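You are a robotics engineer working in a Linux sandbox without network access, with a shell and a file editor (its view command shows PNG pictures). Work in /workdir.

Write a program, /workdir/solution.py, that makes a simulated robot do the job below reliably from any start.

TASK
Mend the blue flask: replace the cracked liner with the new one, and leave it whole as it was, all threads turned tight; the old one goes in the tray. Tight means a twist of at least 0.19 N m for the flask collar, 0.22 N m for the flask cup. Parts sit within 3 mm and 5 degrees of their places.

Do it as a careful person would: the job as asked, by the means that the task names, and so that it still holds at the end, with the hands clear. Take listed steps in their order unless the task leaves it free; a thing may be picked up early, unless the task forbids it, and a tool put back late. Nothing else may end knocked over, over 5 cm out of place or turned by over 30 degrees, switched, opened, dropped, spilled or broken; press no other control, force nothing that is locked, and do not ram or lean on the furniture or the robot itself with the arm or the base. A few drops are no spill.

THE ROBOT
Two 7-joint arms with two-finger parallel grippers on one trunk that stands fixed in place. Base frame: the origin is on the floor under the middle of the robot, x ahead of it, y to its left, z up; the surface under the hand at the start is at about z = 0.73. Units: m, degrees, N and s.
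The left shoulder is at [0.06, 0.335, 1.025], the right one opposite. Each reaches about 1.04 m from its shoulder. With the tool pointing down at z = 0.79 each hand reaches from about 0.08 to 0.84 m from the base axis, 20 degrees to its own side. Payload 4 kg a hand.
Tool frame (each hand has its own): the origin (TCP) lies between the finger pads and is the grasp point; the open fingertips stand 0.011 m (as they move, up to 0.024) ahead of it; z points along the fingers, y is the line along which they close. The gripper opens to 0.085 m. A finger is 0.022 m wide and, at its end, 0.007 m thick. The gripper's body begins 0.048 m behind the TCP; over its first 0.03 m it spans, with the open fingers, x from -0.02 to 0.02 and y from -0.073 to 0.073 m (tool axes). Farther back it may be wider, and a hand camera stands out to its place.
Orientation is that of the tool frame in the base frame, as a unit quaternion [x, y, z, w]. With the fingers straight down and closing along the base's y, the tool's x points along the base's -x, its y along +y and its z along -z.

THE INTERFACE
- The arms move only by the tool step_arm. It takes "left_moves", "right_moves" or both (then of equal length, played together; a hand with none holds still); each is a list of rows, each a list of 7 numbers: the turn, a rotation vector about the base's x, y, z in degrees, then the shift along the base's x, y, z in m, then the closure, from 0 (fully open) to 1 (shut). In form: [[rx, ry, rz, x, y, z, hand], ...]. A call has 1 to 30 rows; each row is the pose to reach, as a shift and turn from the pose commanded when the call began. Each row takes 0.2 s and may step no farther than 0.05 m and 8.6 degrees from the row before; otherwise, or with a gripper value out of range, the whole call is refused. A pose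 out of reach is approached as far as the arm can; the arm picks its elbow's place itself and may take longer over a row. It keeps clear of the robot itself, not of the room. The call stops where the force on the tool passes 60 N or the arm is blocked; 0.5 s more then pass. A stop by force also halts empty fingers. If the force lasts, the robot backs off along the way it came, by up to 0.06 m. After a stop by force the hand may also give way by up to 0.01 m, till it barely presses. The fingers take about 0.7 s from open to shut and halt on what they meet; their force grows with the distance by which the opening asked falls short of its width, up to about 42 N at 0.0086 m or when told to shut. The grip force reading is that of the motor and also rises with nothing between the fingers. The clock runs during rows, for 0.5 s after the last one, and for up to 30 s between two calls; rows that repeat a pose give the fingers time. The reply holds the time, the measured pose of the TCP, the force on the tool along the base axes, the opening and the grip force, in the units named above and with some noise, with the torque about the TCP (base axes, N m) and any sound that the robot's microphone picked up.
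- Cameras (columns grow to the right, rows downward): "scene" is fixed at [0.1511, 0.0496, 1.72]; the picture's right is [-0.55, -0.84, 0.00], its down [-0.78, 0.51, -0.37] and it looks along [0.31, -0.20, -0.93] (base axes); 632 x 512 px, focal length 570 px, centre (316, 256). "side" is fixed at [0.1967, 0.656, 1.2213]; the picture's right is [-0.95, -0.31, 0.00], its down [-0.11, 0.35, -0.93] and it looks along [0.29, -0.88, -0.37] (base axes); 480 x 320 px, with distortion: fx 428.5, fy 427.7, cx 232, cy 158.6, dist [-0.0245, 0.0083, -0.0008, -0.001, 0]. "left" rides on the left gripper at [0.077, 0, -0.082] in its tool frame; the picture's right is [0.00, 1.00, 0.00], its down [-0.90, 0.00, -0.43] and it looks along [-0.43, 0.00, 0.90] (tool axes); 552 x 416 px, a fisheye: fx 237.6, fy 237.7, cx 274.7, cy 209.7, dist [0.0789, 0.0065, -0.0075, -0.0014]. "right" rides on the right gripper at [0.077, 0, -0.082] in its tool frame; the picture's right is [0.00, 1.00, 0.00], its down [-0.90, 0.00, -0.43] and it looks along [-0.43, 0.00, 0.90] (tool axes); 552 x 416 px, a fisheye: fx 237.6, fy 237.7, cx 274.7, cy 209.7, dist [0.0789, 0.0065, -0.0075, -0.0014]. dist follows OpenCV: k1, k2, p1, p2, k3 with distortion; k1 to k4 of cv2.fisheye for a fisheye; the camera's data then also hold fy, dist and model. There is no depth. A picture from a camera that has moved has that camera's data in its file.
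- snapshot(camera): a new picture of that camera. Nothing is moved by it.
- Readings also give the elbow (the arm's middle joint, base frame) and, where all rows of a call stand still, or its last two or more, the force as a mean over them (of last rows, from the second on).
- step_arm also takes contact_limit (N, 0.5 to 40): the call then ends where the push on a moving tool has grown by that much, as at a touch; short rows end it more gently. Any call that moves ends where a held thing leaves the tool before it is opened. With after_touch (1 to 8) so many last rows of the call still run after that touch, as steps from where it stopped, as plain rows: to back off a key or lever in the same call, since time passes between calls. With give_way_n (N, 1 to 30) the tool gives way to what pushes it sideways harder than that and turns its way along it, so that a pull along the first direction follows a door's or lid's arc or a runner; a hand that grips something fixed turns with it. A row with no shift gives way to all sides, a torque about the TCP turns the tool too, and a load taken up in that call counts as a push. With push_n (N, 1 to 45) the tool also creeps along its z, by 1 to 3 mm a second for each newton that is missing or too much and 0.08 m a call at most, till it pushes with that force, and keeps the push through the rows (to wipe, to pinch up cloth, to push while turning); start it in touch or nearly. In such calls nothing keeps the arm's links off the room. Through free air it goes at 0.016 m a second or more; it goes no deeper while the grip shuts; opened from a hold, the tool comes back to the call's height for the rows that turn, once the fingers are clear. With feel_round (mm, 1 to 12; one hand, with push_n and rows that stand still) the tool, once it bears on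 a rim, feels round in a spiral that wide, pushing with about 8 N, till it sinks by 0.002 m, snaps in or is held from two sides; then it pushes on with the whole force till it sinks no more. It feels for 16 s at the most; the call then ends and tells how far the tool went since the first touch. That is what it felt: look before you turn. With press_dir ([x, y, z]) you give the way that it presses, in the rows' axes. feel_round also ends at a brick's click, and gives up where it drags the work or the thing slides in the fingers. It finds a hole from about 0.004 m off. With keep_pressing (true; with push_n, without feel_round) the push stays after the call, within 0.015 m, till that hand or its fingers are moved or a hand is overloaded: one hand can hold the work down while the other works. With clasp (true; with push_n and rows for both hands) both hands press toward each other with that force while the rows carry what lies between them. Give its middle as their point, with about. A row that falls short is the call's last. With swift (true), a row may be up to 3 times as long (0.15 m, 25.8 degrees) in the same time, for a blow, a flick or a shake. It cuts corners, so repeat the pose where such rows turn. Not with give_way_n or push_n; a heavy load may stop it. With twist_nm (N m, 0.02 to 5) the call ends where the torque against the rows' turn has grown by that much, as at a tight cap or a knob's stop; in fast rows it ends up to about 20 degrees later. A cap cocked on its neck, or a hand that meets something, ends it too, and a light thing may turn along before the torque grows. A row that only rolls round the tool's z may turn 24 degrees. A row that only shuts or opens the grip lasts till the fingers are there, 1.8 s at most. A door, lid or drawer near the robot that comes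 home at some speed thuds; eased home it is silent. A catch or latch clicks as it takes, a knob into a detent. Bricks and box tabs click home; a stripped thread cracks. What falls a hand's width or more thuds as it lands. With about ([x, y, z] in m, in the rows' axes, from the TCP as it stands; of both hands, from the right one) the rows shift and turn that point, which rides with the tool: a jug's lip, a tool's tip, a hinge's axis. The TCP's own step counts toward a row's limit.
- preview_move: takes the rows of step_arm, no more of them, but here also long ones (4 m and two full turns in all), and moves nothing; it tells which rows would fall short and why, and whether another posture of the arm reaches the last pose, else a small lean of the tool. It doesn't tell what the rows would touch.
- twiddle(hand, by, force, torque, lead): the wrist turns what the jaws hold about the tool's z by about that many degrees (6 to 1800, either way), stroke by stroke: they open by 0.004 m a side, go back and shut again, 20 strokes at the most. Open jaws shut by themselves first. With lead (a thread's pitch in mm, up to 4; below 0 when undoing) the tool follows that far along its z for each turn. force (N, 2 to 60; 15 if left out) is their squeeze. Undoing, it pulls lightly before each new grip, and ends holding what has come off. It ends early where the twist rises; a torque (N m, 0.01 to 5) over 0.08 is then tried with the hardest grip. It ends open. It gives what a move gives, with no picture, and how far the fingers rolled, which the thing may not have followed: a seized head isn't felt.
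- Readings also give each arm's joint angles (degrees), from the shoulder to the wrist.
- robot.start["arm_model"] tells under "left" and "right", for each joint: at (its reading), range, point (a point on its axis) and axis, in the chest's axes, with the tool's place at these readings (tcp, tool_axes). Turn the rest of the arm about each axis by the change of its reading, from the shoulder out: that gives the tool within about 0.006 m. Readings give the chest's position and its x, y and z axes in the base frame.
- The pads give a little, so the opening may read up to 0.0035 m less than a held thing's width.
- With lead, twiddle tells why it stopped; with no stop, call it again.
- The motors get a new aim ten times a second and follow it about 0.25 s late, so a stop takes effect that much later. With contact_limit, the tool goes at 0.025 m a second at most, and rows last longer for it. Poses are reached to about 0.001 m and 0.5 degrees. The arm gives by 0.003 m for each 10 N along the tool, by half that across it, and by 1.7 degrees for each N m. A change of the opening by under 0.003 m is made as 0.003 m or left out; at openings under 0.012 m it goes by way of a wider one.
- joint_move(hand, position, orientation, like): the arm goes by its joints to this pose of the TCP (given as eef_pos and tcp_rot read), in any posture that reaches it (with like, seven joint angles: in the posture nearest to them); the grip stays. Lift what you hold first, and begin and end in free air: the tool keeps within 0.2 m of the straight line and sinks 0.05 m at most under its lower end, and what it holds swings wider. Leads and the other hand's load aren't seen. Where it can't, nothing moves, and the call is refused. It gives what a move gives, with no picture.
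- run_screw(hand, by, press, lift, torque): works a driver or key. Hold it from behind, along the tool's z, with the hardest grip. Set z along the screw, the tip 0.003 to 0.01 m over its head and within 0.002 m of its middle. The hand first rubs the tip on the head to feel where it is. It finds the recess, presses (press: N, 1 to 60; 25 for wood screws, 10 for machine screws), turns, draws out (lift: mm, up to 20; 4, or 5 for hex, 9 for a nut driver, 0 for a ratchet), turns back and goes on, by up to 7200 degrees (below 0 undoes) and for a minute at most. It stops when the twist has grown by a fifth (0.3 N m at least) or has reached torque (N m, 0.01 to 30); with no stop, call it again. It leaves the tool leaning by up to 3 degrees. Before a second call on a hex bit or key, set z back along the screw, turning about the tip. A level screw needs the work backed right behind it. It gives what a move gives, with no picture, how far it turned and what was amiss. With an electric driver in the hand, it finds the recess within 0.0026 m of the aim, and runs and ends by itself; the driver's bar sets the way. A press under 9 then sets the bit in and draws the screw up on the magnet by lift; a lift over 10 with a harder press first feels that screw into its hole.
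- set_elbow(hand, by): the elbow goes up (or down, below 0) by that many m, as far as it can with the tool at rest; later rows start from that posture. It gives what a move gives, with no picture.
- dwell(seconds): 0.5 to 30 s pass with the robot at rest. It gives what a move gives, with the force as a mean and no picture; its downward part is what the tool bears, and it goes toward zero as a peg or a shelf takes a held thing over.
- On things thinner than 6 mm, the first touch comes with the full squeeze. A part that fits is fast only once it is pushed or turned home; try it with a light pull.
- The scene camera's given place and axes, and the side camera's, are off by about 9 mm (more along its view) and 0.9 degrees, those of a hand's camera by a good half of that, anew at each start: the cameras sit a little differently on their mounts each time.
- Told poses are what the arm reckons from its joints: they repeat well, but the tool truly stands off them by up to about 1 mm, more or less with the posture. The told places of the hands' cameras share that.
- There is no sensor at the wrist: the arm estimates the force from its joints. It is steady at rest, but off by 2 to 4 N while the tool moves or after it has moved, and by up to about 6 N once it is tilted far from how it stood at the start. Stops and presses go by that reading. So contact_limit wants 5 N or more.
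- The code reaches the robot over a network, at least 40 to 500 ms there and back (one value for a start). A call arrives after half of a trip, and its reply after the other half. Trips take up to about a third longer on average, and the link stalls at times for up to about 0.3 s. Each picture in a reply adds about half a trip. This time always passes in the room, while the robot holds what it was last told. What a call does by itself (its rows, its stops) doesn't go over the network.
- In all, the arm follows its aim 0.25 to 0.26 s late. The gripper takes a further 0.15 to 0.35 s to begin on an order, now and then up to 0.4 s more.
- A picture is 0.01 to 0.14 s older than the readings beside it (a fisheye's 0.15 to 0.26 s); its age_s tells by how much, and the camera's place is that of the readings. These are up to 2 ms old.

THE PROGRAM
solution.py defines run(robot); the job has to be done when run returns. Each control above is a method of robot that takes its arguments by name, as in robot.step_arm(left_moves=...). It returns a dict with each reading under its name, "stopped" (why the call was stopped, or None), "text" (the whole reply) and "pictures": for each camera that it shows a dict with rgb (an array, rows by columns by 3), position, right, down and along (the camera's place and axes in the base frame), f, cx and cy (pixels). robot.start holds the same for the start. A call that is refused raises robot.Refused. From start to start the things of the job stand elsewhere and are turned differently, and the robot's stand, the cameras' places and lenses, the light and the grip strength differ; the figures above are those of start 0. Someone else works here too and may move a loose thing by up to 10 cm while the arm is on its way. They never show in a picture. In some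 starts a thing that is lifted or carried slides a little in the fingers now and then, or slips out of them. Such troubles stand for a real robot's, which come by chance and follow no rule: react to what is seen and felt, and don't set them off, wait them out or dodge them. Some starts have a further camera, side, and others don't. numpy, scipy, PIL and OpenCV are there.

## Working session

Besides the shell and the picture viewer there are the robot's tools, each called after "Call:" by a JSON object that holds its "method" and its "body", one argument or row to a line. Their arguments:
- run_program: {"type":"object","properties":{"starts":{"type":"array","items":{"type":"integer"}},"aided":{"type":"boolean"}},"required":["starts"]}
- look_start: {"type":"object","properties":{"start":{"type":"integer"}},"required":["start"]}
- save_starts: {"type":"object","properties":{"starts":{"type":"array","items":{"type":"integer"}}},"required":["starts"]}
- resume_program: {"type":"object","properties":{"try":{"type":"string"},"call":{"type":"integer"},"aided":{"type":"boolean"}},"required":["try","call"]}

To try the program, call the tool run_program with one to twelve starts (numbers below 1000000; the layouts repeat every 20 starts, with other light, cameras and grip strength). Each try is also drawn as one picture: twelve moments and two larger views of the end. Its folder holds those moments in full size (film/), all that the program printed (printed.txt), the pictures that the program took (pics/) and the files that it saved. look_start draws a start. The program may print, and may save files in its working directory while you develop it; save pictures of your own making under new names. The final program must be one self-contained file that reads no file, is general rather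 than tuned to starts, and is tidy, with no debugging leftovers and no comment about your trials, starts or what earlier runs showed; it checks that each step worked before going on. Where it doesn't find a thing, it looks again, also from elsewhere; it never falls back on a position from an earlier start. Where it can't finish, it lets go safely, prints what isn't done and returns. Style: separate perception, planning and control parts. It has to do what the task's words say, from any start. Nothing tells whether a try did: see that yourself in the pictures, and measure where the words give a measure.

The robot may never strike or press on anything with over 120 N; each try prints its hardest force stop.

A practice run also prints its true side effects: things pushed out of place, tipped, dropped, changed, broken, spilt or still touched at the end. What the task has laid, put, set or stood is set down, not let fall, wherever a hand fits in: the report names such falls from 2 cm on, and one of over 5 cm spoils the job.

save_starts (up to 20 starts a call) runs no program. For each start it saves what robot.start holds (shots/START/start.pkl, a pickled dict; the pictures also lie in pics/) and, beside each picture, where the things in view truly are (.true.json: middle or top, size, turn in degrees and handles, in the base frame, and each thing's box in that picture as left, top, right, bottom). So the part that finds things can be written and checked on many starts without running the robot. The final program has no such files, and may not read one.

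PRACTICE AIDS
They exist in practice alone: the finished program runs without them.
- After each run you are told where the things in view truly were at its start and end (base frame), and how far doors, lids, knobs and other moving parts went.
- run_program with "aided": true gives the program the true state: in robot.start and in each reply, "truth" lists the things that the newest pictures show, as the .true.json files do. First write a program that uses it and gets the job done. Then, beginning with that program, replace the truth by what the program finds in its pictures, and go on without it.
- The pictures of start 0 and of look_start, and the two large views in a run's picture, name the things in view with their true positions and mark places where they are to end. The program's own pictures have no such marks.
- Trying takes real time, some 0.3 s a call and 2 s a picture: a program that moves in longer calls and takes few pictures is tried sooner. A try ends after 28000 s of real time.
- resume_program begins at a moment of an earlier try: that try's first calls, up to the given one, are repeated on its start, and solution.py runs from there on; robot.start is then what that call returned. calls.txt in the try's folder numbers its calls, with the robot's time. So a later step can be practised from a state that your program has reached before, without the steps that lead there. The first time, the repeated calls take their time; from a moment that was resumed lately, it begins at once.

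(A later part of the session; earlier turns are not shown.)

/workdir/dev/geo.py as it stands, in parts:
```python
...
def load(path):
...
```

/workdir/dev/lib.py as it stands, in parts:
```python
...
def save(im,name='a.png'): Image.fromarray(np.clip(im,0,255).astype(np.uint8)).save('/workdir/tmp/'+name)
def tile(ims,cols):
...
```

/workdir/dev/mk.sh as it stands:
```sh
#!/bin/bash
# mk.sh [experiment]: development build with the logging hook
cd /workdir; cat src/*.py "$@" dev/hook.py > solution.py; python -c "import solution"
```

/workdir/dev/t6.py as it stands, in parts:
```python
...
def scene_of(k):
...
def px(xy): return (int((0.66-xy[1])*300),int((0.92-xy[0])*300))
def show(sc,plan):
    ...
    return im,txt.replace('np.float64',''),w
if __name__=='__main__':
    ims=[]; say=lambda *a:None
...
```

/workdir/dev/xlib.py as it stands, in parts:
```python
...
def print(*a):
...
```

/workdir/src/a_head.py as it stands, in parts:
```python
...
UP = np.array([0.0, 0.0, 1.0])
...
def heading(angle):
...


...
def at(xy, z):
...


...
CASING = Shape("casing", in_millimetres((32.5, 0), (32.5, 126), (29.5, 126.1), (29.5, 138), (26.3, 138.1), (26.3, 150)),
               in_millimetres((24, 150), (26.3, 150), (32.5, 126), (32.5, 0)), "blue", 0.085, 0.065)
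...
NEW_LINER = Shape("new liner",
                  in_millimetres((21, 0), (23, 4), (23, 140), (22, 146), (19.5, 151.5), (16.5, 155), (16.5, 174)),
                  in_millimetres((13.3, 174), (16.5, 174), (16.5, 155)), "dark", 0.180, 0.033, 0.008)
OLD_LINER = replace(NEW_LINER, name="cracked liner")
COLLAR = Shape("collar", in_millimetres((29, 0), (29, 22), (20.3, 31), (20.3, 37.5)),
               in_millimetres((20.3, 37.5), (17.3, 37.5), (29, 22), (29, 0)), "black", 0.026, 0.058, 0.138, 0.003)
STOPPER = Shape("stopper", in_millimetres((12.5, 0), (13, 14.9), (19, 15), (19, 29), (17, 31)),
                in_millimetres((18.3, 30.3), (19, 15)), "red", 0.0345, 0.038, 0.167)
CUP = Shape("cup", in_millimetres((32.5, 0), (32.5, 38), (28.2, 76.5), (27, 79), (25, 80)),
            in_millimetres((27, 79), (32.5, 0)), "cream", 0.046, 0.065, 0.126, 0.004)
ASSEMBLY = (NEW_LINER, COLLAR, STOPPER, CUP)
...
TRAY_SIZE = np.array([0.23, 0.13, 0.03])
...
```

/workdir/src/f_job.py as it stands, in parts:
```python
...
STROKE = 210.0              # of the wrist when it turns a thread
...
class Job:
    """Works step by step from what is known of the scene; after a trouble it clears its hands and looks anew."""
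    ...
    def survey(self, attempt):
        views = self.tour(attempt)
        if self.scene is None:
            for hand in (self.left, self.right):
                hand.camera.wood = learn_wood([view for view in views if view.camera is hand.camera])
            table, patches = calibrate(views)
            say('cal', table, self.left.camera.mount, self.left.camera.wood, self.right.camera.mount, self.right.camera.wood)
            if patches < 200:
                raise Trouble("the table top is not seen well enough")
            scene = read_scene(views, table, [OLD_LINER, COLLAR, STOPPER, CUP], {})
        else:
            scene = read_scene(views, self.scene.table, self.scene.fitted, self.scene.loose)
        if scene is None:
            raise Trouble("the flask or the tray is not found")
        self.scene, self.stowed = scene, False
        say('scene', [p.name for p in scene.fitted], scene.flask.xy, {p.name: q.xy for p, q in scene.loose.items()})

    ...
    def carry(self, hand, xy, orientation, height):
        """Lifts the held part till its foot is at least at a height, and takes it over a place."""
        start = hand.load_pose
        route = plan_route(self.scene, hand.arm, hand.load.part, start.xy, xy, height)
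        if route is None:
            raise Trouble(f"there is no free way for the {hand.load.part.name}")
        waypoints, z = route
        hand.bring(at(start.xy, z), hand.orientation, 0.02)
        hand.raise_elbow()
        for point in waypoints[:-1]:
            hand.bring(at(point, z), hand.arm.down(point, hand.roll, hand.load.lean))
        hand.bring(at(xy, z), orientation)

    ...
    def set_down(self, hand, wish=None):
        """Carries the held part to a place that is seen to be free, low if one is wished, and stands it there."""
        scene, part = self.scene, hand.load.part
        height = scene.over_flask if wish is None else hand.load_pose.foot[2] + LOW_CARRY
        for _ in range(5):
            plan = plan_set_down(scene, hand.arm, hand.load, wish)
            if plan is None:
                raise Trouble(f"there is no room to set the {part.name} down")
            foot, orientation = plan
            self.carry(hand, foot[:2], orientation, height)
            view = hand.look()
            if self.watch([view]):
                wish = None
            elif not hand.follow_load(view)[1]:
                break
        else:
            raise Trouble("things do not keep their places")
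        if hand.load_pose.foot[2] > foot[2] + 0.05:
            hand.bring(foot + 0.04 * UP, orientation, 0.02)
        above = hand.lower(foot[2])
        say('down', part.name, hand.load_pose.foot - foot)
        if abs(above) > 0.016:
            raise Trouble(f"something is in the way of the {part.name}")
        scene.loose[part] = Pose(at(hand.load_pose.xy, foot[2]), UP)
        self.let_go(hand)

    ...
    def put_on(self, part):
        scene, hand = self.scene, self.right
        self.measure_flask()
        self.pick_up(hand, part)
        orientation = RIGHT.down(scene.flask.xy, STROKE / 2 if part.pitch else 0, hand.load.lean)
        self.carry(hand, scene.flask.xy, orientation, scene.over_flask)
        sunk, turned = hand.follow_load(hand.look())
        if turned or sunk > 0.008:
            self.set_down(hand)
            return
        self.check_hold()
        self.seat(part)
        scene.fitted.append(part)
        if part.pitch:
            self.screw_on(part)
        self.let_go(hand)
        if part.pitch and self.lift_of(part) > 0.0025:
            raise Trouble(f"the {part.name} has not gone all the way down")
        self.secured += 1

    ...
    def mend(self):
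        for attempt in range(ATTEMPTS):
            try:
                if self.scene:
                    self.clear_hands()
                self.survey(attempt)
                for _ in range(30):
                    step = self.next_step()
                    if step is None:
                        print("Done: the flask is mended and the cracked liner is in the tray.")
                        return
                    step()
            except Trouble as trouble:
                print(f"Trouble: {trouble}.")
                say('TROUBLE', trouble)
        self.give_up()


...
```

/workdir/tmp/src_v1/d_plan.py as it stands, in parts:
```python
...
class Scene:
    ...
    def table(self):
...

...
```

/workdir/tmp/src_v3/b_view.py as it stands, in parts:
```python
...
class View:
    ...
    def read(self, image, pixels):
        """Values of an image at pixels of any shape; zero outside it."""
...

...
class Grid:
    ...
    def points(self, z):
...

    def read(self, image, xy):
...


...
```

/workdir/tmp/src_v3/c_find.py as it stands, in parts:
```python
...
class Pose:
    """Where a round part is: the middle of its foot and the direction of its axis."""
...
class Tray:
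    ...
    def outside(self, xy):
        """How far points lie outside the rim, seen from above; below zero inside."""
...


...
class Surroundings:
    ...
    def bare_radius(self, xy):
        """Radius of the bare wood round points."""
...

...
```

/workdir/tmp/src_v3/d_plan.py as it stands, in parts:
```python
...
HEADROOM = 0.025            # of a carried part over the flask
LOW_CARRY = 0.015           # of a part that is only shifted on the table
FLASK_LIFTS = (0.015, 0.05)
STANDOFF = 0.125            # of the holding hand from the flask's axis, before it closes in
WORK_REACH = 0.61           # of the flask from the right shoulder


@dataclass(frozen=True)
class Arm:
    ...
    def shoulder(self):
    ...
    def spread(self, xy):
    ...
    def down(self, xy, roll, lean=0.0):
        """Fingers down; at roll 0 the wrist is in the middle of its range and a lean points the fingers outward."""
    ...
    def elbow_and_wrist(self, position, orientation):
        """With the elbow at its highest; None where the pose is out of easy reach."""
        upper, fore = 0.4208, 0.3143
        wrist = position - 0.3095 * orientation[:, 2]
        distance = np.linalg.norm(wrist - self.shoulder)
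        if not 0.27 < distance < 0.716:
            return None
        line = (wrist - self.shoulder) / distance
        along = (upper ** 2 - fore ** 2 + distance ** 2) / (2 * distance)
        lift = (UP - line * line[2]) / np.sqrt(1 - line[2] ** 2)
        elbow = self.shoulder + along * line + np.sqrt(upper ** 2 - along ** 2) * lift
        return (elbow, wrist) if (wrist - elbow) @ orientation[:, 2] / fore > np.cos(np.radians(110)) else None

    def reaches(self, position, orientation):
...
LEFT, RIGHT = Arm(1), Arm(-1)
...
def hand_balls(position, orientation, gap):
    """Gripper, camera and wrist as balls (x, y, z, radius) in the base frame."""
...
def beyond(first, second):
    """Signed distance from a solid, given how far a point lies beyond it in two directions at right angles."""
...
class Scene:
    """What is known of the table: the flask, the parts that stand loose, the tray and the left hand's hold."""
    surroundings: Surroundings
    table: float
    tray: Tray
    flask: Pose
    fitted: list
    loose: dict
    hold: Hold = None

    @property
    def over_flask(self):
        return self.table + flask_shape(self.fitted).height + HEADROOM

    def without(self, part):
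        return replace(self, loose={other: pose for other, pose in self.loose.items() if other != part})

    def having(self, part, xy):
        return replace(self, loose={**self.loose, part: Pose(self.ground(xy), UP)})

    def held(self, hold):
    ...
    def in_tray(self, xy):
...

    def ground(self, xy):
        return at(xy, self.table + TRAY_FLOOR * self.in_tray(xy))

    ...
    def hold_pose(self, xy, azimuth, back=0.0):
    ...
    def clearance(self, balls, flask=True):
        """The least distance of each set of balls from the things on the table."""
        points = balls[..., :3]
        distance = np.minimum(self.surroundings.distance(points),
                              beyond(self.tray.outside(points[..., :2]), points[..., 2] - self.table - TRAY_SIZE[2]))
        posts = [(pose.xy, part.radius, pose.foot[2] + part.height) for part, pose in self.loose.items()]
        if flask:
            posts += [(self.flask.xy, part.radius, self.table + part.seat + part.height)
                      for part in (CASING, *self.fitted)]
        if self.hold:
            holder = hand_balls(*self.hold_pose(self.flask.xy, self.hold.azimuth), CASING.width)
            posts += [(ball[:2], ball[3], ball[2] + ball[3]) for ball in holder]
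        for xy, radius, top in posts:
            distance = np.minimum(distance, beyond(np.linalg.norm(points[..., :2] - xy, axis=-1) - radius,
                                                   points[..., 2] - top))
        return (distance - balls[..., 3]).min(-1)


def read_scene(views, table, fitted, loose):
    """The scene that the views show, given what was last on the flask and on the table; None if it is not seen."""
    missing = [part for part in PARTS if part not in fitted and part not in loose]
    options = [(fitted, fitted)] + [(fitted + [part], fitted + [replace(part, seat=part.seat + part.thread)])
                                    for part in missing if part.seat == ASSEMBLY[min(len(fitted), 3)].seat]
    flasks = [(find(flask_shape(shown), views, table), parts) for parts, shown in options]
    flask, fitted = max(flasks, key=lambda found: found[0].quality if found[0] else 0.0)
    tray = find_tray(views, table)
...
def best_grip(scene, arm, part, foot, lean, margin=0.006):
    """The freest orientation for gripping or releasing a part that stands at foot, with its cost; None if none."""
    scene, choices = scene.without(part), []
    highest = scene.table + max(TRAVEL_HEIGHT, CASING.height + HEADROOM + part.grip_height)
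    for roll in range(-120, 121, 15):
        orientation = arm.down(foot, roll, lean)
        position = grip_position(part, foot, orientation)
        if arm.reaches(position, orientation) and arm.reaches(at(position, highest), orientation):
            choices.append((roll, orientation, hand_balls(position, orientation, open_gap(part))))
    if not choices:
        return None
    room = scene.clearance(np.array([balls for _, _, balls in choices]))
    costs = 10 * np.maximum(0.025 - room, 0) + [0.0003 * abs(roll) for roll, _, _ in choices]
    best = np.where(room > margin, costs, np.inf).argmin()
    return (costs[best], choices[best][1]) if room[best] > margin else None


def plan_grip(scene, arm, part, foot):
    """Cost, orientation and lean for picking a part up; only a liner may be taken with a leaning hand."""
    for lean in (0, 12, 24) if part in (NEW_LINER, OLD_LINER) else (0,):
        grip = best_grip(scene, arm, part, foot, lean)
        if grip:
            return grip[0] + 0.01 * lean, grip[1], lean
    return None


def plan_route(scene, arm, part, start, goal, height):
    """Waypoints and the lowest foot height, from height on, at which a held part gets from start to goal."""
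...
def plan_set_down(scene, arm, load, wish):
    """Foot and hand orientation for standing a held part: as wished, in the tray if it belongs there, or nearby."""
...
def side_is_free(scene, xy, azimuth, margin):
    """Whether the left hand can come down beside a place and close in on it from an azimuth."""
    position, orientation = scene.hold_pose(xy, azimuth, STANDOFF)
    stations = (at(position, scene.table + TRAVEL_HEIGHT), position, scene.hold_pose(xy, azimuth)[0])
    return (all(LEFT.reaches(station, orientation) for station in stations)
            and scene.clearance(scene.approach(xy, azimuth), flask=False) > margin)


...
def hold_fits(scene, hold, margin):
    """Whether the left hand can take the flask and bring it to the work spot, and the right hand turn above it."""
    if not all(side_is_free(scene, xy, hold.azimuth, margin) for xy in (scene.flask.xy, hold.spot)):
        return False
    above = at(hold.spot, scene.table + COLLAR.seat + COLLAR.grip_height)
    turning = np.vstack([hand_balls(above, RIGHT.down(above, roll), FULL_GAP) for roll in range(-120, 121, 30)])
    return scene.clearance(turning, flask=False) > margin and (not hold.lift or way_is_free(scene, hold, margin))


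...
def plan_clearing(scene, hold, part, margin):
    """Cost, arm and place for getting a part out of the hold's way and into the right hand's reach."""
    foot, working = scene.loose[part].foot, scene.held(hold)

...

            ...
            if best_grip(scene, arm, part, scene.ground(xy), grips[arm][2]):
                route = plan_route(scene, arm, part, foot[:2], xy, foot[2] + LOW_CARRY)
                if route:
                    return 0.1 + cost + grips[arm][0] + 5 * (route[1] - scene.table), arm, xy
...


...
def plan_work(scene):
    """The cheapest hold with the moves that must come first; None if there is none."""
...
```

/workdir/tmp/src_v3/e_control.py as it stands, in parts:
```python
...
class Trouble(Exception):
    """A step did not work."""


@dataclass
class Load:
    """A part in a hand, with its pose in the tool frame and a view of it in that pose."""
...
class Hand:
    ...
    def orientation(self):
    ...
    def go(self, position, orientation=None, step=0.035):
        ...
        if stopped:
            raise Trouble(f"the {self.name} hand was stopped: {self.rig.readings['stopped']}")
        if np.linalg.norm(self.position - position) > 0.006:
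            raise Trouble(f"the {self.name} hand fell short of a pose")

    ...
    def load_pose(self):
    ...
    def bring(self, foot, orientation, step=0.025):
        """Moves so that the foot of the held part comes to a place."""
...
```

```bash
cd /workdir; python - <<'EOF'
p='src/d_plan.py'; s=open(p).read()
s=s.replace("""            posts += [(ball[:2], ball[3], ball[2] + ball[3]) for ball in holder]
""","""            posts += [(ball[:2], ball[3], ball[2] + ball[3]) for ball in holder]
            wrist = self.flask.xy - WRIST_BACK * heading(self.hold.azimuth)
            posts += [(xy, 0.075, np.inf) for xy in np.linspace(LEFT.shoulder[:2], wrist, 8)]
""")
s=s.replace("wrist = position - 0.3095 * orientation[:, 2]","wrist = position - WRIST_BACK * orientation[:, 2]")
s=s.replace("WORK_REACH = 0.61           # of the flask from the right shoulder\n","WORK_REACH = 0.61           # of the flask from the right shoulder\nWRIST_BACK = 0.3095         # from the tool's centre\n")
open(p,'w').write(s)
EOF
python dev/t6.py | cut -c1-200
```

```text
0 1.0s az -95 lift 0.0 arm None 0.15 0.17 0.21 new lean 12 NONEWROUTE R 0.619 | again 5.7s -95 0.0 []
1 0.4s az -85 lift 0.0 arm None 0.15 0.32 0.33 new lean 0 R 0.581 | again 0.5s -85 0.0 []
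2 0.6s az -75 lift 0.015 arm 1 z 0.015 lean 0 0.15 0.17 0.22 new lean 0 R 0.534 back 0.015 | again 0.9s -75 0.0 []
3 0.9s az -75 lift 0.0 arm None 0.15 0.22 0.32 new lean 0 R 0.586 | again 0.5s -85 0.0 []
4 0.6s az -75 lift 0.015 arm 1 z 0.015 lean 12 0.29 0.36 0.37 new lean 0 R 0.435 back 0.015 | again 0.5s -75 0.0 []
5 0.5s az -85 lift 0.015 arm None 0.14 0.18 0.40 NOROUTE new lean 0 R 0.509 back 0.015 | again 48.5s -85 0.0 []
6 0.8s az -75 lift 0.0 arm -1 z 0.015 lean 24 0.17 0.39 0.42 new lean 0 R 0.553 | again 3.7s -75 0.0 []
7 1.1s az -85 lift 0.0 arm 1 z 0.015 lean 0 0.15 0.23 0.26 new lean 0 R 0.528 | again 0.7s -85 0.0 []
8 0.9s az -105 lift 0.0 arm 1 z 0.015 lean 0 0.24 0.24 0.33 new lean 0 R 0.565 | again 8.9s -105 0.0 []
9 0.6s az -75 lift 0.0 arm None 0.14 0.15 0.32 new lean 12 R 0.668 | again 0.8s -75 0.0 []
10 0.7s az -95 lift 0.0 arm 1 z 0.015 lean 0 0.14 0.19 0.24 new lean 0 R 0.560 | again 0.3s -95 0.0 []
11 1.1s az -95 lift 0.015 arm 1 z 0.015 lean 0 0.25 0.33 0.38 new lean 0 R 0.535 back 0.015 | again 1.7s -95 0.0 []
12 0.5s az -75 lift 0.0 arm None 0.17 0.19 0.27 new lean 0 R 0.430 | again 0.3s -75 0.0 []
13 0.6s az -75 lift 0.015 arm 1 z 0.015 lean 0 0.27 0.27 0.29 new lean 0 R 0.496 back 0.015 | again 0.4s -75 0.0 []
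14 1.2s az -85 lift 0.015 arm 1 z 0.015 lean 0 0.23 0.32 0.27 new lean 0 R 0.558 back 0.015 | again 1.9s -85 0.0 []
15 1.1s az -85 lift 0.0 arm 1 z 0.015 lean 0 0.15 0.27 0.33 new lean 0 R 0.590 | again 5.5s -85 0.0 []
16 1.1s az -95 lift 0.0 arm 1 z 0.015 lean 0 0.17 0.35 0.36 new lean 0 R 0.550 | again 0.5s -95 0.0 []
17 1.0s az -95 lift 0.015 arm 1 z 0.015 lean 0 0.15 0.30 0.40 new lean 0 R 0.552 back 0.015 | again 0.6s -95 0.0 []
18 0.9s az -95 lift 0.015 arm None 0.25 0.34 0.43 new lean 0 R 0.513 back 0.015 | again 0.7s -95 0.0 []
19 1.6s az -95 lift 0.0 arm 1 z 0.015 lean 0 0.15 0.24 0.46 new lean 0 R 0.524 | again 1.2s -95 0.0 []
```

```bash
cd /workdir; sed -i 's/posts += \[(xy, 0.075, np.inf)/posts += [(xy, 0.055, np.inf)/' src/d_plan.py; python dev/t6.py | cut -c1-200 | grep -E "NO|again [1-9][0-9]|^(0|5|16) "; cat > dev/t26.py <<'EOF'
# Monte Carlo of the planner with one part pushed aside
exec(open('/workdir/dev/t6.py').read().split("if __name__")[0])
say=lambda *a:None
rng=np.random.default_rng(int(sys.argv[1])); N=int(sys.argv[2]); mode=sys.argv[3] if len(sys.argv)>3 else 'move'
def free_place(w,part,centre,lo,hi):
    for _ in range(200):
        xy=centre+rng.uniform(lo,hi)*heading(rng.uniform(0,360)); o=w.without(part)
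        posts=[(w.flask.xy,0.0325)]+[(p.xy,q.radius) for q,p in o.loose.items()]
        if any(np.linalg.norm(xy-a)<r+part.radius+0.004 for a,r in posts): continue
        if abs(w.tray.outside(xy))<part.radius+0.004 or w.surroundings.bare_radius(xy)<part.radius-0.01: continue
        if w.hold and min(np.linalg.norm(hand_balls(*w.hold_pose(w.flask.xy,w.hold.azimuth),0.065)[:,:2]-xy,axis=1))<part.radius+0.01 and part.height>0.05: continue
        return xy
def finish(w,log):
    """plays the rest of the job on paper; None if fine, else what failed"""
    for replans in range(4):
        if w.hold is None:
            plan=plan_work(w)
            if plan is None: return 'NOPLAN',w
            log.append(f'az{plan[0].azimuth} l{plan[0].lift} {[m[0].name for m in plan[1]]}')
            for part,arm,place in plan[1]: w=w.having(part,place)
            w=w.held(plan[0])
        w=replace(w,fitted=list(w.fitted)); bad=None
        while not bad and w.fitted!=list(ASSEMBLY):
            if OLD_LINER in w.fitted:
                part=w.fitted[-1]; w2=replace(w,fitted=w.fitted[:-1])
                p=plan_set_down(w2,RIGHT,Load(part,Pose(np.zeros(3),-UP)),None)
                if p is None: return 'NOPARK',w
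                if not plan_route(w2,RIGHT,part,w.flask.xy,p[0][:2],w2.over_flask): return 'NOROUTE',w
                w=w2.having(part,p[0][:2])
                if part is OLD_LINER and not w.in_tray(p[0]): return 'NOTRAY',w
            else:
                part=ASSEMBLY[len(w.fitted)]
                if not plan_grip(w,RIGHT,part,w.loose[part].foot): bad='NOGRIP'
                elif not plan_route(w,RIGHT,part,w.loose[part].xy,w.flask.xy,w.over_flask): return 'NOROUTE ON',w
                else: w=replace(w.without(part),fitted=w.fitted+[part])
        if not bad: return None,w
        w=replace(w,hold=None)
    return 'LOOP',w
fails=[]; count=0; replans=0; slow=0
for k in range(20):
    sc=scene_of(k); w=show(sc,plan_work(sc))[2]
    for i in range(N):
        if mode=='move':
            j=rng.integers(4); part=ASSEMBLY[j]; s=replace(w,fitted=list(ASSEMBLY[:j]),loose={p:q for p,q in w.loose.items() if p not in ASSEMBLY[:j]})
            xy=free_place(s,part,s.loose[part].xy,0.05,0.10)
        elif mode=='start':
            part=NEW_LINER; s=sc
            if rng.random()<0.5: xy=free_place(s,part,s.loose[part].xy,0.04,0.10)
            else:
                xy=s.loose[part].xy; f=free_place(replace(s,flask=Pose(np.zeros(3),UP)),CASING,s.flask.xy,0.04,0.10)
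                if f is None or s.in_tray(f): continue
                s=replace(s,flask=Pose(at(f,s.table),UP))
        else:
            j=rng.integers(4); part=ASSEMBLY[j]
            if rng.random()<0.5 or j==0: s=replace(w,fitted=list(ASSEMBLY[:j]),loose={p:q for p,q in w.loose.items() if p not in ASSEMBLY[:j]})
            else: s=replace(w,fitted=[OLD_LINER,*ASSEMBLY[1:j]],loose={p:q for p,q in w.loose.items() if p not in (OLD_LINER,*ASSEMBLY[1:j])})
            xy=free_place(s,part,s.flask.xy,0.05,0.2); s=replace(s,hold=None)
        if xy is None: continue
        s=s.having(part,xy); log=[]; t0=time.time(); r,end=finish(s,log); t=time.time()-t0; count+=1; replans+=bool(log); slow=max(slow,t)
        if r: print(k,r,part.name,xy,'flask %.3f tray %.3f spread %.2f bare %.2f'%(np.linalg.norm(xy-s.flask.xy),s.tray.outside(xy),RIGHT.spread(xy),s.surroundings.bare_radius(xy)),log,'%.0fs'%t,flush=True); fails.append((k,s))
print(mode,'cases',count,'replans',replans,'fails',len(fails),'slowest %.0f'%slow)
ims=[]
for k,s in fails[:20]:
    im=show(replace(s,loose={NEW_LINER:Pose(np.zeros(3),UP)}),None)[0]
    for p,q in s.loose.items(): cv2.circle(im,px(q.xy),int(p.radius*300),{CUP:(255,230,150),STOPPER:(255,0,0),COLLAR:(0,0,0),NEW_LINER:(255,255,255),OLD_LINER:(200,140,0)}[p],-1)
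    cv2.putText(im,str(k),(180,232),0,0.6,(0,255,255),2); ims.append(im)
if ims: save(tile(ims,5),mode+'.png')
EOF
(timeout 560 python dev/t26.py 1 12 move > tmp/mc_move.txt 2>&1 &) ; timeout 560 python dev/t26.py 2 6 fall > tmp/mc_fall.txt 2>&1; sleep 5; cut -c1-170 tmp/mc_move.txt tmp/mc_fall.txt
```

```text
0 1.0s az -95 lift 0.0 arm None 0.15 0.17 0.21 new lean 12 R 0.619 | again 0.9s -95 0.0 []
5 0.5s az -85 lift 0.015 arm None 0.14 0.18 0.30 new lean 0 R 0.509 back 0.015 | again 7.9s -85 0.0 []
16 0.9s az -95 lift 0.0 arm 1 z 0.015 lean 0 0.17 0.35 0.36 new lean 0 R 0.550 | again 0.6s -95 0.0 []
Still running in the background as job /tmp/bash_jobs.1000/1ce34df13b64 (pid 7873).
```

```bash
cd /workdir; cut -c1-170 tmp/mc_move.txt tmp/mc_fall.txt
```

```text
0 NOPLAN cup [ 0.49 -0.05] flask 0.099 tray 0.180 spread 0.52 bare 0.19 [] 15s
0 NOPLAN collar [ 0.53 -0.1 ] flask 0.077 tray 0.125 spread 0.53 bare 0.15 [] 7s
1 NOPLAN stopper [ 0.41 -0.08] flask 0.241 tray -0.024 spread 0.44 bare 0.21 [] 4s
6 NOPLAN stopper [ 0.52 -0.24] flask 0.283 tray -0.061 spread 0.47 bare 0.17 [] 6s
7 NOROUTE ON new liner [0.35 0.19] flask 0.222 tray 0.317 spread 0.60 bare 0.16 [] 0s
7 NOPLAN collar [ 0.69 -0.19] flask 0.286 tray 0.156 spread 0.64 bare 0.05 [] 6s
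8 NOROUTE ON new liner [0.21 0.19] flask 0.235 tray 0.334 spread 0.55 bare 0.02 [] 0s
8 NOROUTE ON new liner [0.22 0.21] flask 0.247 tray 0.352 spread 0.57 bare 0.02 [] 0s
10 NOROUTE ON new liner [0.31 0.23] flask 0.185 tray 0.283 spread 0.62 bare 0.12 [] 0s
10 NOPLAN collar [ 0.53 -0.08] flask 0.201 tray -0.034 spread 0.53 bare 0.13 [] 5s
11 NOPLAN collar [ 0.7  -0.15] flask 0.153 tray 0.072 spread 0.67 bare 0.03 [] 9s
12 NOPLAN collar [ 0.58 -0.1 ] flask 0.332 tray 0.060 spread 0.58 bare 0.02 [] 6s
14 NOPLAN stopper [0.34 0.13] flask 0.102 tray -0.025 spread 0.54 bare 0.15 [] 6s
14 NOPLAN collar [ 0.59 -0.16] flask 0.300 tray 0.203 spread 0.56 bare 0.03 [] 6s
14 NOPLAN stopper [0.3  0.29] flask 0.236 tray 0.126 spread 0.67 bare 0.11 [] 7s
15 NOPLAN stopper [0.3 0. ] flask 0.077 tray 0.130 spread 0.42 bare 0.12 [] 6s
16 NOPLAN collar [ 0.67 -0.23] flask 0.374 tray 0.138 spread 0.62 bare 0.03 [] 4s
17 NOROUTE ON new liner [0.39 0.19] flask 0.218 tray 0.320 spread 0.62 bare 0.09 [] 0s
17 NOPLAN stopper [0.63 0.01] flask 0.108 tray 0.138 spread 0.66 bare 0.12 [] 11s
19 NOROUTE ON new liner [0.37 0.19] flask 0.252 tray 0.312 spread 0.61 bare 0.17 [] 0s
move cases 240 replans 27 fails 20 slowest 15
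0 NOPLAN cup [0.74 0.04] flask 0.172 tray 0.289 spread 0.78 bare 0.05 [] 7s
0 NOPLAN stopper [ 0.66 -0.17] flask 0.142 tray 0.058 spread 0.62 bare 0.02 [] 7s
1 NOPLAN collar [0.38 0.19] flask 0.082 tray 0.156 spread 0.62 bare 0.18 [] 6s
1 NOPLAN collar [ 0.41 -0.02] flask 0.185 tray -0.047 spread 0.47 bare 0.21 [] 5s
2 NOPLAN stopper [ 0.45 -0.02] flask 0.084 tray 0.108 spread 0.50 bare 0.19 [] 6s
6 NOPLAN cup [0.53 0.02] flask 0.092 tray 0.195 spread 0.59 bare 0.18 [] 4s
7 NOPLAN stopper [0.45 0.08] flask 0.075 tray 0.205 spread 0.57 bare 0.18 [] 7s
7 NOPLAN stopper [ 0.45 -0.02] flask 0.057 tray 0.107 spread 0.50 bare 0.17 [] 7s
8 NOPLAN stopper [0.41 0.09] flask 0.089 tray 0.214 spread 0.55 bare 0.21 [] 9s
8 NOPLAN collar [0.4 0.1] flask 0.098 tray 0.229 spread 0.55 bare 0.21 [] 9s
9 NOPLAN collar [0.4  0.01] flask 0.097 tray 0.134 spread 0.48 bare 0.11 [] 6s
10 NOPLAN stopper [0.39 0.17] flask 0.105 tray 0.190 spread 0.60 bare 0.14 [] 11s
11 NOPLAN stopper [ 0.52 -0.08] flask 0.058 tray 0.051 spread 0.53 bare 0.22 [] 11s
11 NOPLAN cup [ 0.49 -0.17] flask 0.143 tray -0.046 spread 0.46 bare 0.20 [] 8s
11 NOPLAN cup [ 0.7  -0.17] flask 0.162 tray 0.066 spread 0.66 bare 0.04 [] 9s
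13 NOPLAN stopper [ 0.42 -0.04] flask 0.116 tray -0.025 spread 0.46 bare 0.17 [] 7s
```

```bash
cd /workdir; python - <<'EOF'
p='src/d_plan.py'; s=open(p).read()
s=s.replace("""            wrist = self.flask.xy - WRIST_BACK * heading(self.hold.azimuth)
            posts += [(xy, 0.055, np.inf) for xy in np.linspace(LEFT.shoulder[:2], wrist, 8)]
""","")
s=s.replace("""        return (distance - balls[..., 3]).min(-1)

""","""        return (distance - balls[..., 3]).min(-1)

    def beside_holder(self, balls):
        \"\"\"The least distance of each set of balls from the arm that holds the flask, seen from above.\"\"\"
        if not self.hold:
            return np.inf
        arm = np.linspace(LEFT.shoulder[:2], self.flask.xy - WRIST_BACK * heading(self.hold.azimuth), 8)
        return (np.linalg.norm(balls[..., None, :2] - arm, axis=-1).min(-1) - balls[..., 3]).min(-1) - 0.055

""",1)
s=s.replace("""        distance = np.minimum(self.surroundings.distance(points),
                              beyond(self.tray.outside(points[..., :2]), points[..., 2] - self.table - TRAY_SIZE[2]))
""","""        from_rim = abs(self.tray.outside(points[..., :2]) + 0.003) - 0.003
        distance = np.minimum(self.surroundings.distance(points),
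                              beyond(from_rim, points[..., 2] - self.table - TRAY_SIZE[2]))
""")
s=s.replace("""    room = scene.clearance(np.array([balls for _, _, balls in choices]))
""","""    balls = np.array([balls for _, _, balls in choices])
    room = np.minimum(scene.clearance(balls), scene.beside_holder(balls))
""")
s=s.replace('''    """Cost, orientation and lean for picking a part up; only a liner may be taken with a leaning hand."""
    for lean in (0, 12, 24) if part in (NEW_LINER, OLD_LINER) else (0,):
        grip = best_grip(scene, arm, part, foot, lean)
        if grip:
            return grip[0] + 0.01 * lean, grip[1], lean
''','''    """Cost, orientation and lean for picking a part up, with the hand as upright as it can be; None if it can't."""
    for lean in (0, 12, 24, -12, -24, 36):
        grip = best_grip(scene, arm, part, foot, lean)
        if grip:
            return grip[0] + 0.01 * abs(lean), grip[1], lean
''')
open(p,'w').write(s)
EOF
python dev/t6.py | cut -c1-200 | grep -E "NO|again [1-9][0-9]|^(0|5|16) "; (timeout 500 python dev/t26.py 1 12 move > tmp/mc_move.txt 2>&1 &) ; timeout 500 python dev/t26.py 2 5 fall > tmp/mc_fall.txt 2>&1; sleep 2; cut -c1-170 tmp/mc_move.txt tmp/mc_fall.txt
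```

```text
0 1.0s az -95 lift 0.0 arm None 0.15 0.17 0.21 new lean 12 R 0.619 | again 0.9s -95 0.0 []
5 0.4s az -85 lift 0.015 arm None 0.14 0.18 0.30 new lean 0 R 0.509 back 0.015 | again 2.7s -85 0.0 []
16 0.8s az -95 lift 0.0 arm 1 z 0.015 lean 0 0.17 0.35 0.36 new lean 0 R 0.550 | again 0.4s -95 0.0 []
1 NOPLAN stopper [ 0.41 -0.08] flask 0.241 tray -0.024 spread 0.44 bare 0.21 [] 5s
10 NOPLAN collar [ 0.53 -0.08] flask 0.201 tray -0.034 spread 0.53 bare 0.13 [] 6s
14 NOPLAN stopper [0.34 0.13] flask 0.102 tray -0.025 spread 0.54 bare 0.15 [] 7s
move cases 240 replans 5 fails 3 slowest 7
1 NOPLAN collar [0.38 0.19] flask 0.082 tray 0.156 spread 0.62 bare 0.18 [] 7s
1 NOPLAN stopper [ 0.41 -0.02] flask 0.185 tray -0.047 spread 0.47 bare 0.21 [] 5s
3 NOPLAN stopper [ 0.53 -0.05] flask 0.067 tray 0.175 spread 0.55 bare 0.13 [] 9s
6 NOPLAN new liner [0.6  0.01] flask 0.161 tray 0.183 spread 0.64 bare 0.19 [] 6s
9 NOPLAN collar [0.41 0.18] flask 0.074 tray 0.303 spread 0.62 bare 0.12 [] 11s
```

```bash
cd /workdir; cat tmp/mc_fall.txt | tail -n +6 | cut -c1-150; (timeout 540 python dev/t26.py 3 7 start > tmp/mc_s1.txt 2>&1 &) ; timeout 540 python dev/t26.py 4 7 start > tmp/mc_s2.txt 2>&1; sleep 2; cut -c1-190 tmp/mc_s1.txt tmp/mc_s2.txt
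```

```text
start cases 140 replans 140 fails 0 slowest 4
19 NOPLAN new liner [0.47 0.12] flask 0.142 tray 0.247 spread 0.61 bare 0.12 [] 0s
start cases 140 replans 139 fails 1 slowest 3
```

```bash
cd /workdir; python - <<'EOF'
p='src/d_plan.py'; s=open(p).read()
s=s.replace('''    """What is known of the table: the flask, the parts that stand loose, the tray and the left hand's hold."""
''','''    """What is known of the table: the flask, the parts that stand loose, the tray and the left hand's hold.

    barred holds (arm, place) for each place that an arm has failed to get to.
    """
''')
s=s.replace("""    hold: Hold = None

""","""    hold: Hold = None
    barred: tuple = ()

""",1)
s=s.replace("""    def ground(self, xy):""","""    def bars(self, arm, xy):
        return any(other is arm and np.linalg.norm(place[:2] - xy[:2]) < 0.04 for other, place in self.barred)

    def ground(self, xy):""")
s=s.replace("""    if not choices:
        return None""","""    if not choices or scene.bars(arm, foot):
        return None""")
s=s.replace("""    return (all(LEFT.reaches(station, orientation) for station in stations)
""","""    return (all(LEFT.reaches(station, orientation) for station in stations) and not scene.bars(LEFT, position)
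""")
s=s.replace("""    if not all(side_is_free(scene, xy, hold.azimuth, margin) for xy in (scene.flask.xy, hold.spot)):
        return False
""","""    if not all(side_is_free(scene, xy, hold.azimuth, margin) for xy in (scene.flask.xy, hold.spot)):
        return False
    if scene.bars(RIGHT, hold.spot):
        return False
""")
s=s.replace("""                route = plan_route(scene, arm, part, foot[:2], xy, foot[2] + LOW_CARRY)
""","""                route = plan_route(scene, arm, part, foot[:2], xy, scene.clearing_height(part))
""")
s=s.replace("""    def without(self, part):""","""    def clearing_height(self, part):
        \"\"\"Of a part that is only moved out of the way: the brittle liner is kept close to the table.\"\"\"
        return self.table + LOW_CARRY if part is NEW_LINER else self.over_flask

    def without(self, part):""")
s=s.replace("LOW_CARRY = 0.015           # of a part that is only shifted on the table","LOW_CARRY = 0.015           # of a liner that is only shifted on the table")
open(p,'w').write(s)

p='src/e_control.py'; s=open(p).read()
s=s.replace('''    """A step did not work."""

''','''    """A step did not work; barred holds (arm, place) if that is because an arm did not get to a place."""

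    def __init__(self, message, *barred):
        super().__init__(message)
        self.barred = barred

''')
s=s.replace("""raise Trouble(f"the {self.name} hand was stopped: {self.rig.readings['stopped']}")""","""raise Trouble(f"the {self.name} hand was stopped: {self.rig.readings['stopped']}", (self.arm, position))""")
s=s.replace("""raise Trouble(f"the {self.name} hand fell short of a pose")""","""raise Trouble(f"the {self.name} hand fell short of a pose", (self.arm, position))""")
open(p,'w').write(s)

p='src/f_job.py'; s=open(p).read()
s=s.replace("""        self.scene, self.stowed = scene, False
""","""        scene.barred = self.scene.barred if self.scene else ()
        self.scene, self.stowed = scene, False
""")
s=s.replace("""                print(f"Trouble: {trouble}.")
""","""                print(f"Trouble: {trouble}.")
                if self.scene:
                    self.scene.barred += trouble.barred
""")
s=s.replace('''"""Carries the held part to a place that is seen to be free, low if one is wished, and stands it there."""''','''"""Carries the held part to a place that is seen to be free, the wished one if it is, and stands it there."""''')
s=s.replace("height = scene.over_flask if wish is None else hand.load_pose.foot[2] + LOW_CARRY","height = scene.over_flask if wish is None else scene.clearing_height(part)")
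s=s.replace("""        orientation = RIGHT.down(scene.flask.xy, STROKE / 2 if part.pitch else 0, hand.load.lean)
""","""        if not -2 < hand.load.lean < (26 if part is NEW_LINER else 2):
            self.set_down(hand)
            return
        orientation = RIGHT.down(scene.flask.xy, STROKE / 2 if part.pitch else 0, hand.load.lean)
""")
open(p,'w').write(s)
EOF
python dev/t6.py | cut -c1-200 | grep -E "NO|again [1-9][0-9]|^(0|5|16) "; grep -n "LOW_CARRY" src/*.py
```

```text
0 1.1s az -95 lift 0.0 arm None 0.15 0.17 0.21 new lean 12 R 0.619 | again 0.8s -95 0.0 []
5 0.4s az -85 lift 0.015 arm None 0.14 0.18 0.30 new lean 0 R 0.509 back 0.015 | again 0.4s -85 0.0 []
16 0.9s az -95 lift 0.0 arm 1 z 0.015 lean 0 0.17 0.35 0.36 new lean 0 R 0.550 | again 0.4s -95 0.0 []
src/d_plan.py:9:LOW_CARRY = 0.015           # of a liner that is only shifted on the table
src/d_plan.py:140:        return self.table + LOW_CARRY if part is NEW_LINER else self.over_flask
```

```bash
cd /workdir; python - <<'EOF'
p='src/f_job.py'; s=open(p).read()
s=s.replace("""        waypoints, z = route
""","""        waypoints, z = route
        step = 0.01 if z < self.scene.table + 0.05 else 0.025
""")
s=s.replace("""hand.arm.down(point, hand.roll, hand.load.lean))
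        hand.bring(at(xy, z), orientation)""","""hand.arm.down(point, hand.roll, hand.load.lean), step)
        hand.bring(at(xy, z), orientation, step)""")
open(p,'w').write(s)
EOF
cat > dev/x_lean.py <<'EOF'


# ---- development only: forces leaning grips, and hides the holding arm from the planner
import sys as _sys
_plan_grip, _pick_up, _done, _st = plan_grip, Job.pick_up, set(), {}
def plan_grip(scene, arm, part, foot):
    if _sys._getframe(1).f_code.co_name == 'locate' and part not in _done and part is not OLD_LINER:
        leans = [36, -24, 24, -12]; k = (_st['k'] + ASSEMBLY.index(part)) % 4
        for lean in leans[k:] + leans[:k]:
            grip = best_grip(scene, arm, part, foot, lean)
            if grip: say('LEAN', part.name, lean); return grip[0], grip[1], lean
    return _plan_grip(scene, arm, part, foot)
def _pick(self, hand, part):
    try: _pick_up(self, hand, part)
    finally: _done.add(part)
Job.pick_up = _pick
def run(robot):
    c = [t['centre'] for t in robot.start['truth'] if t['name'] == 'flask casing'][0]
    _st['k'] = int(round(c[0] * 1000)) % 4
    if abs(c[0] - 0.351) < 0.002: Scene.beside_holder = lambda s, b: np.inf
    Job(robot).mend()
EOF
dev/mk.sh dev/x_lean.py
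```

```text
(no output)
```

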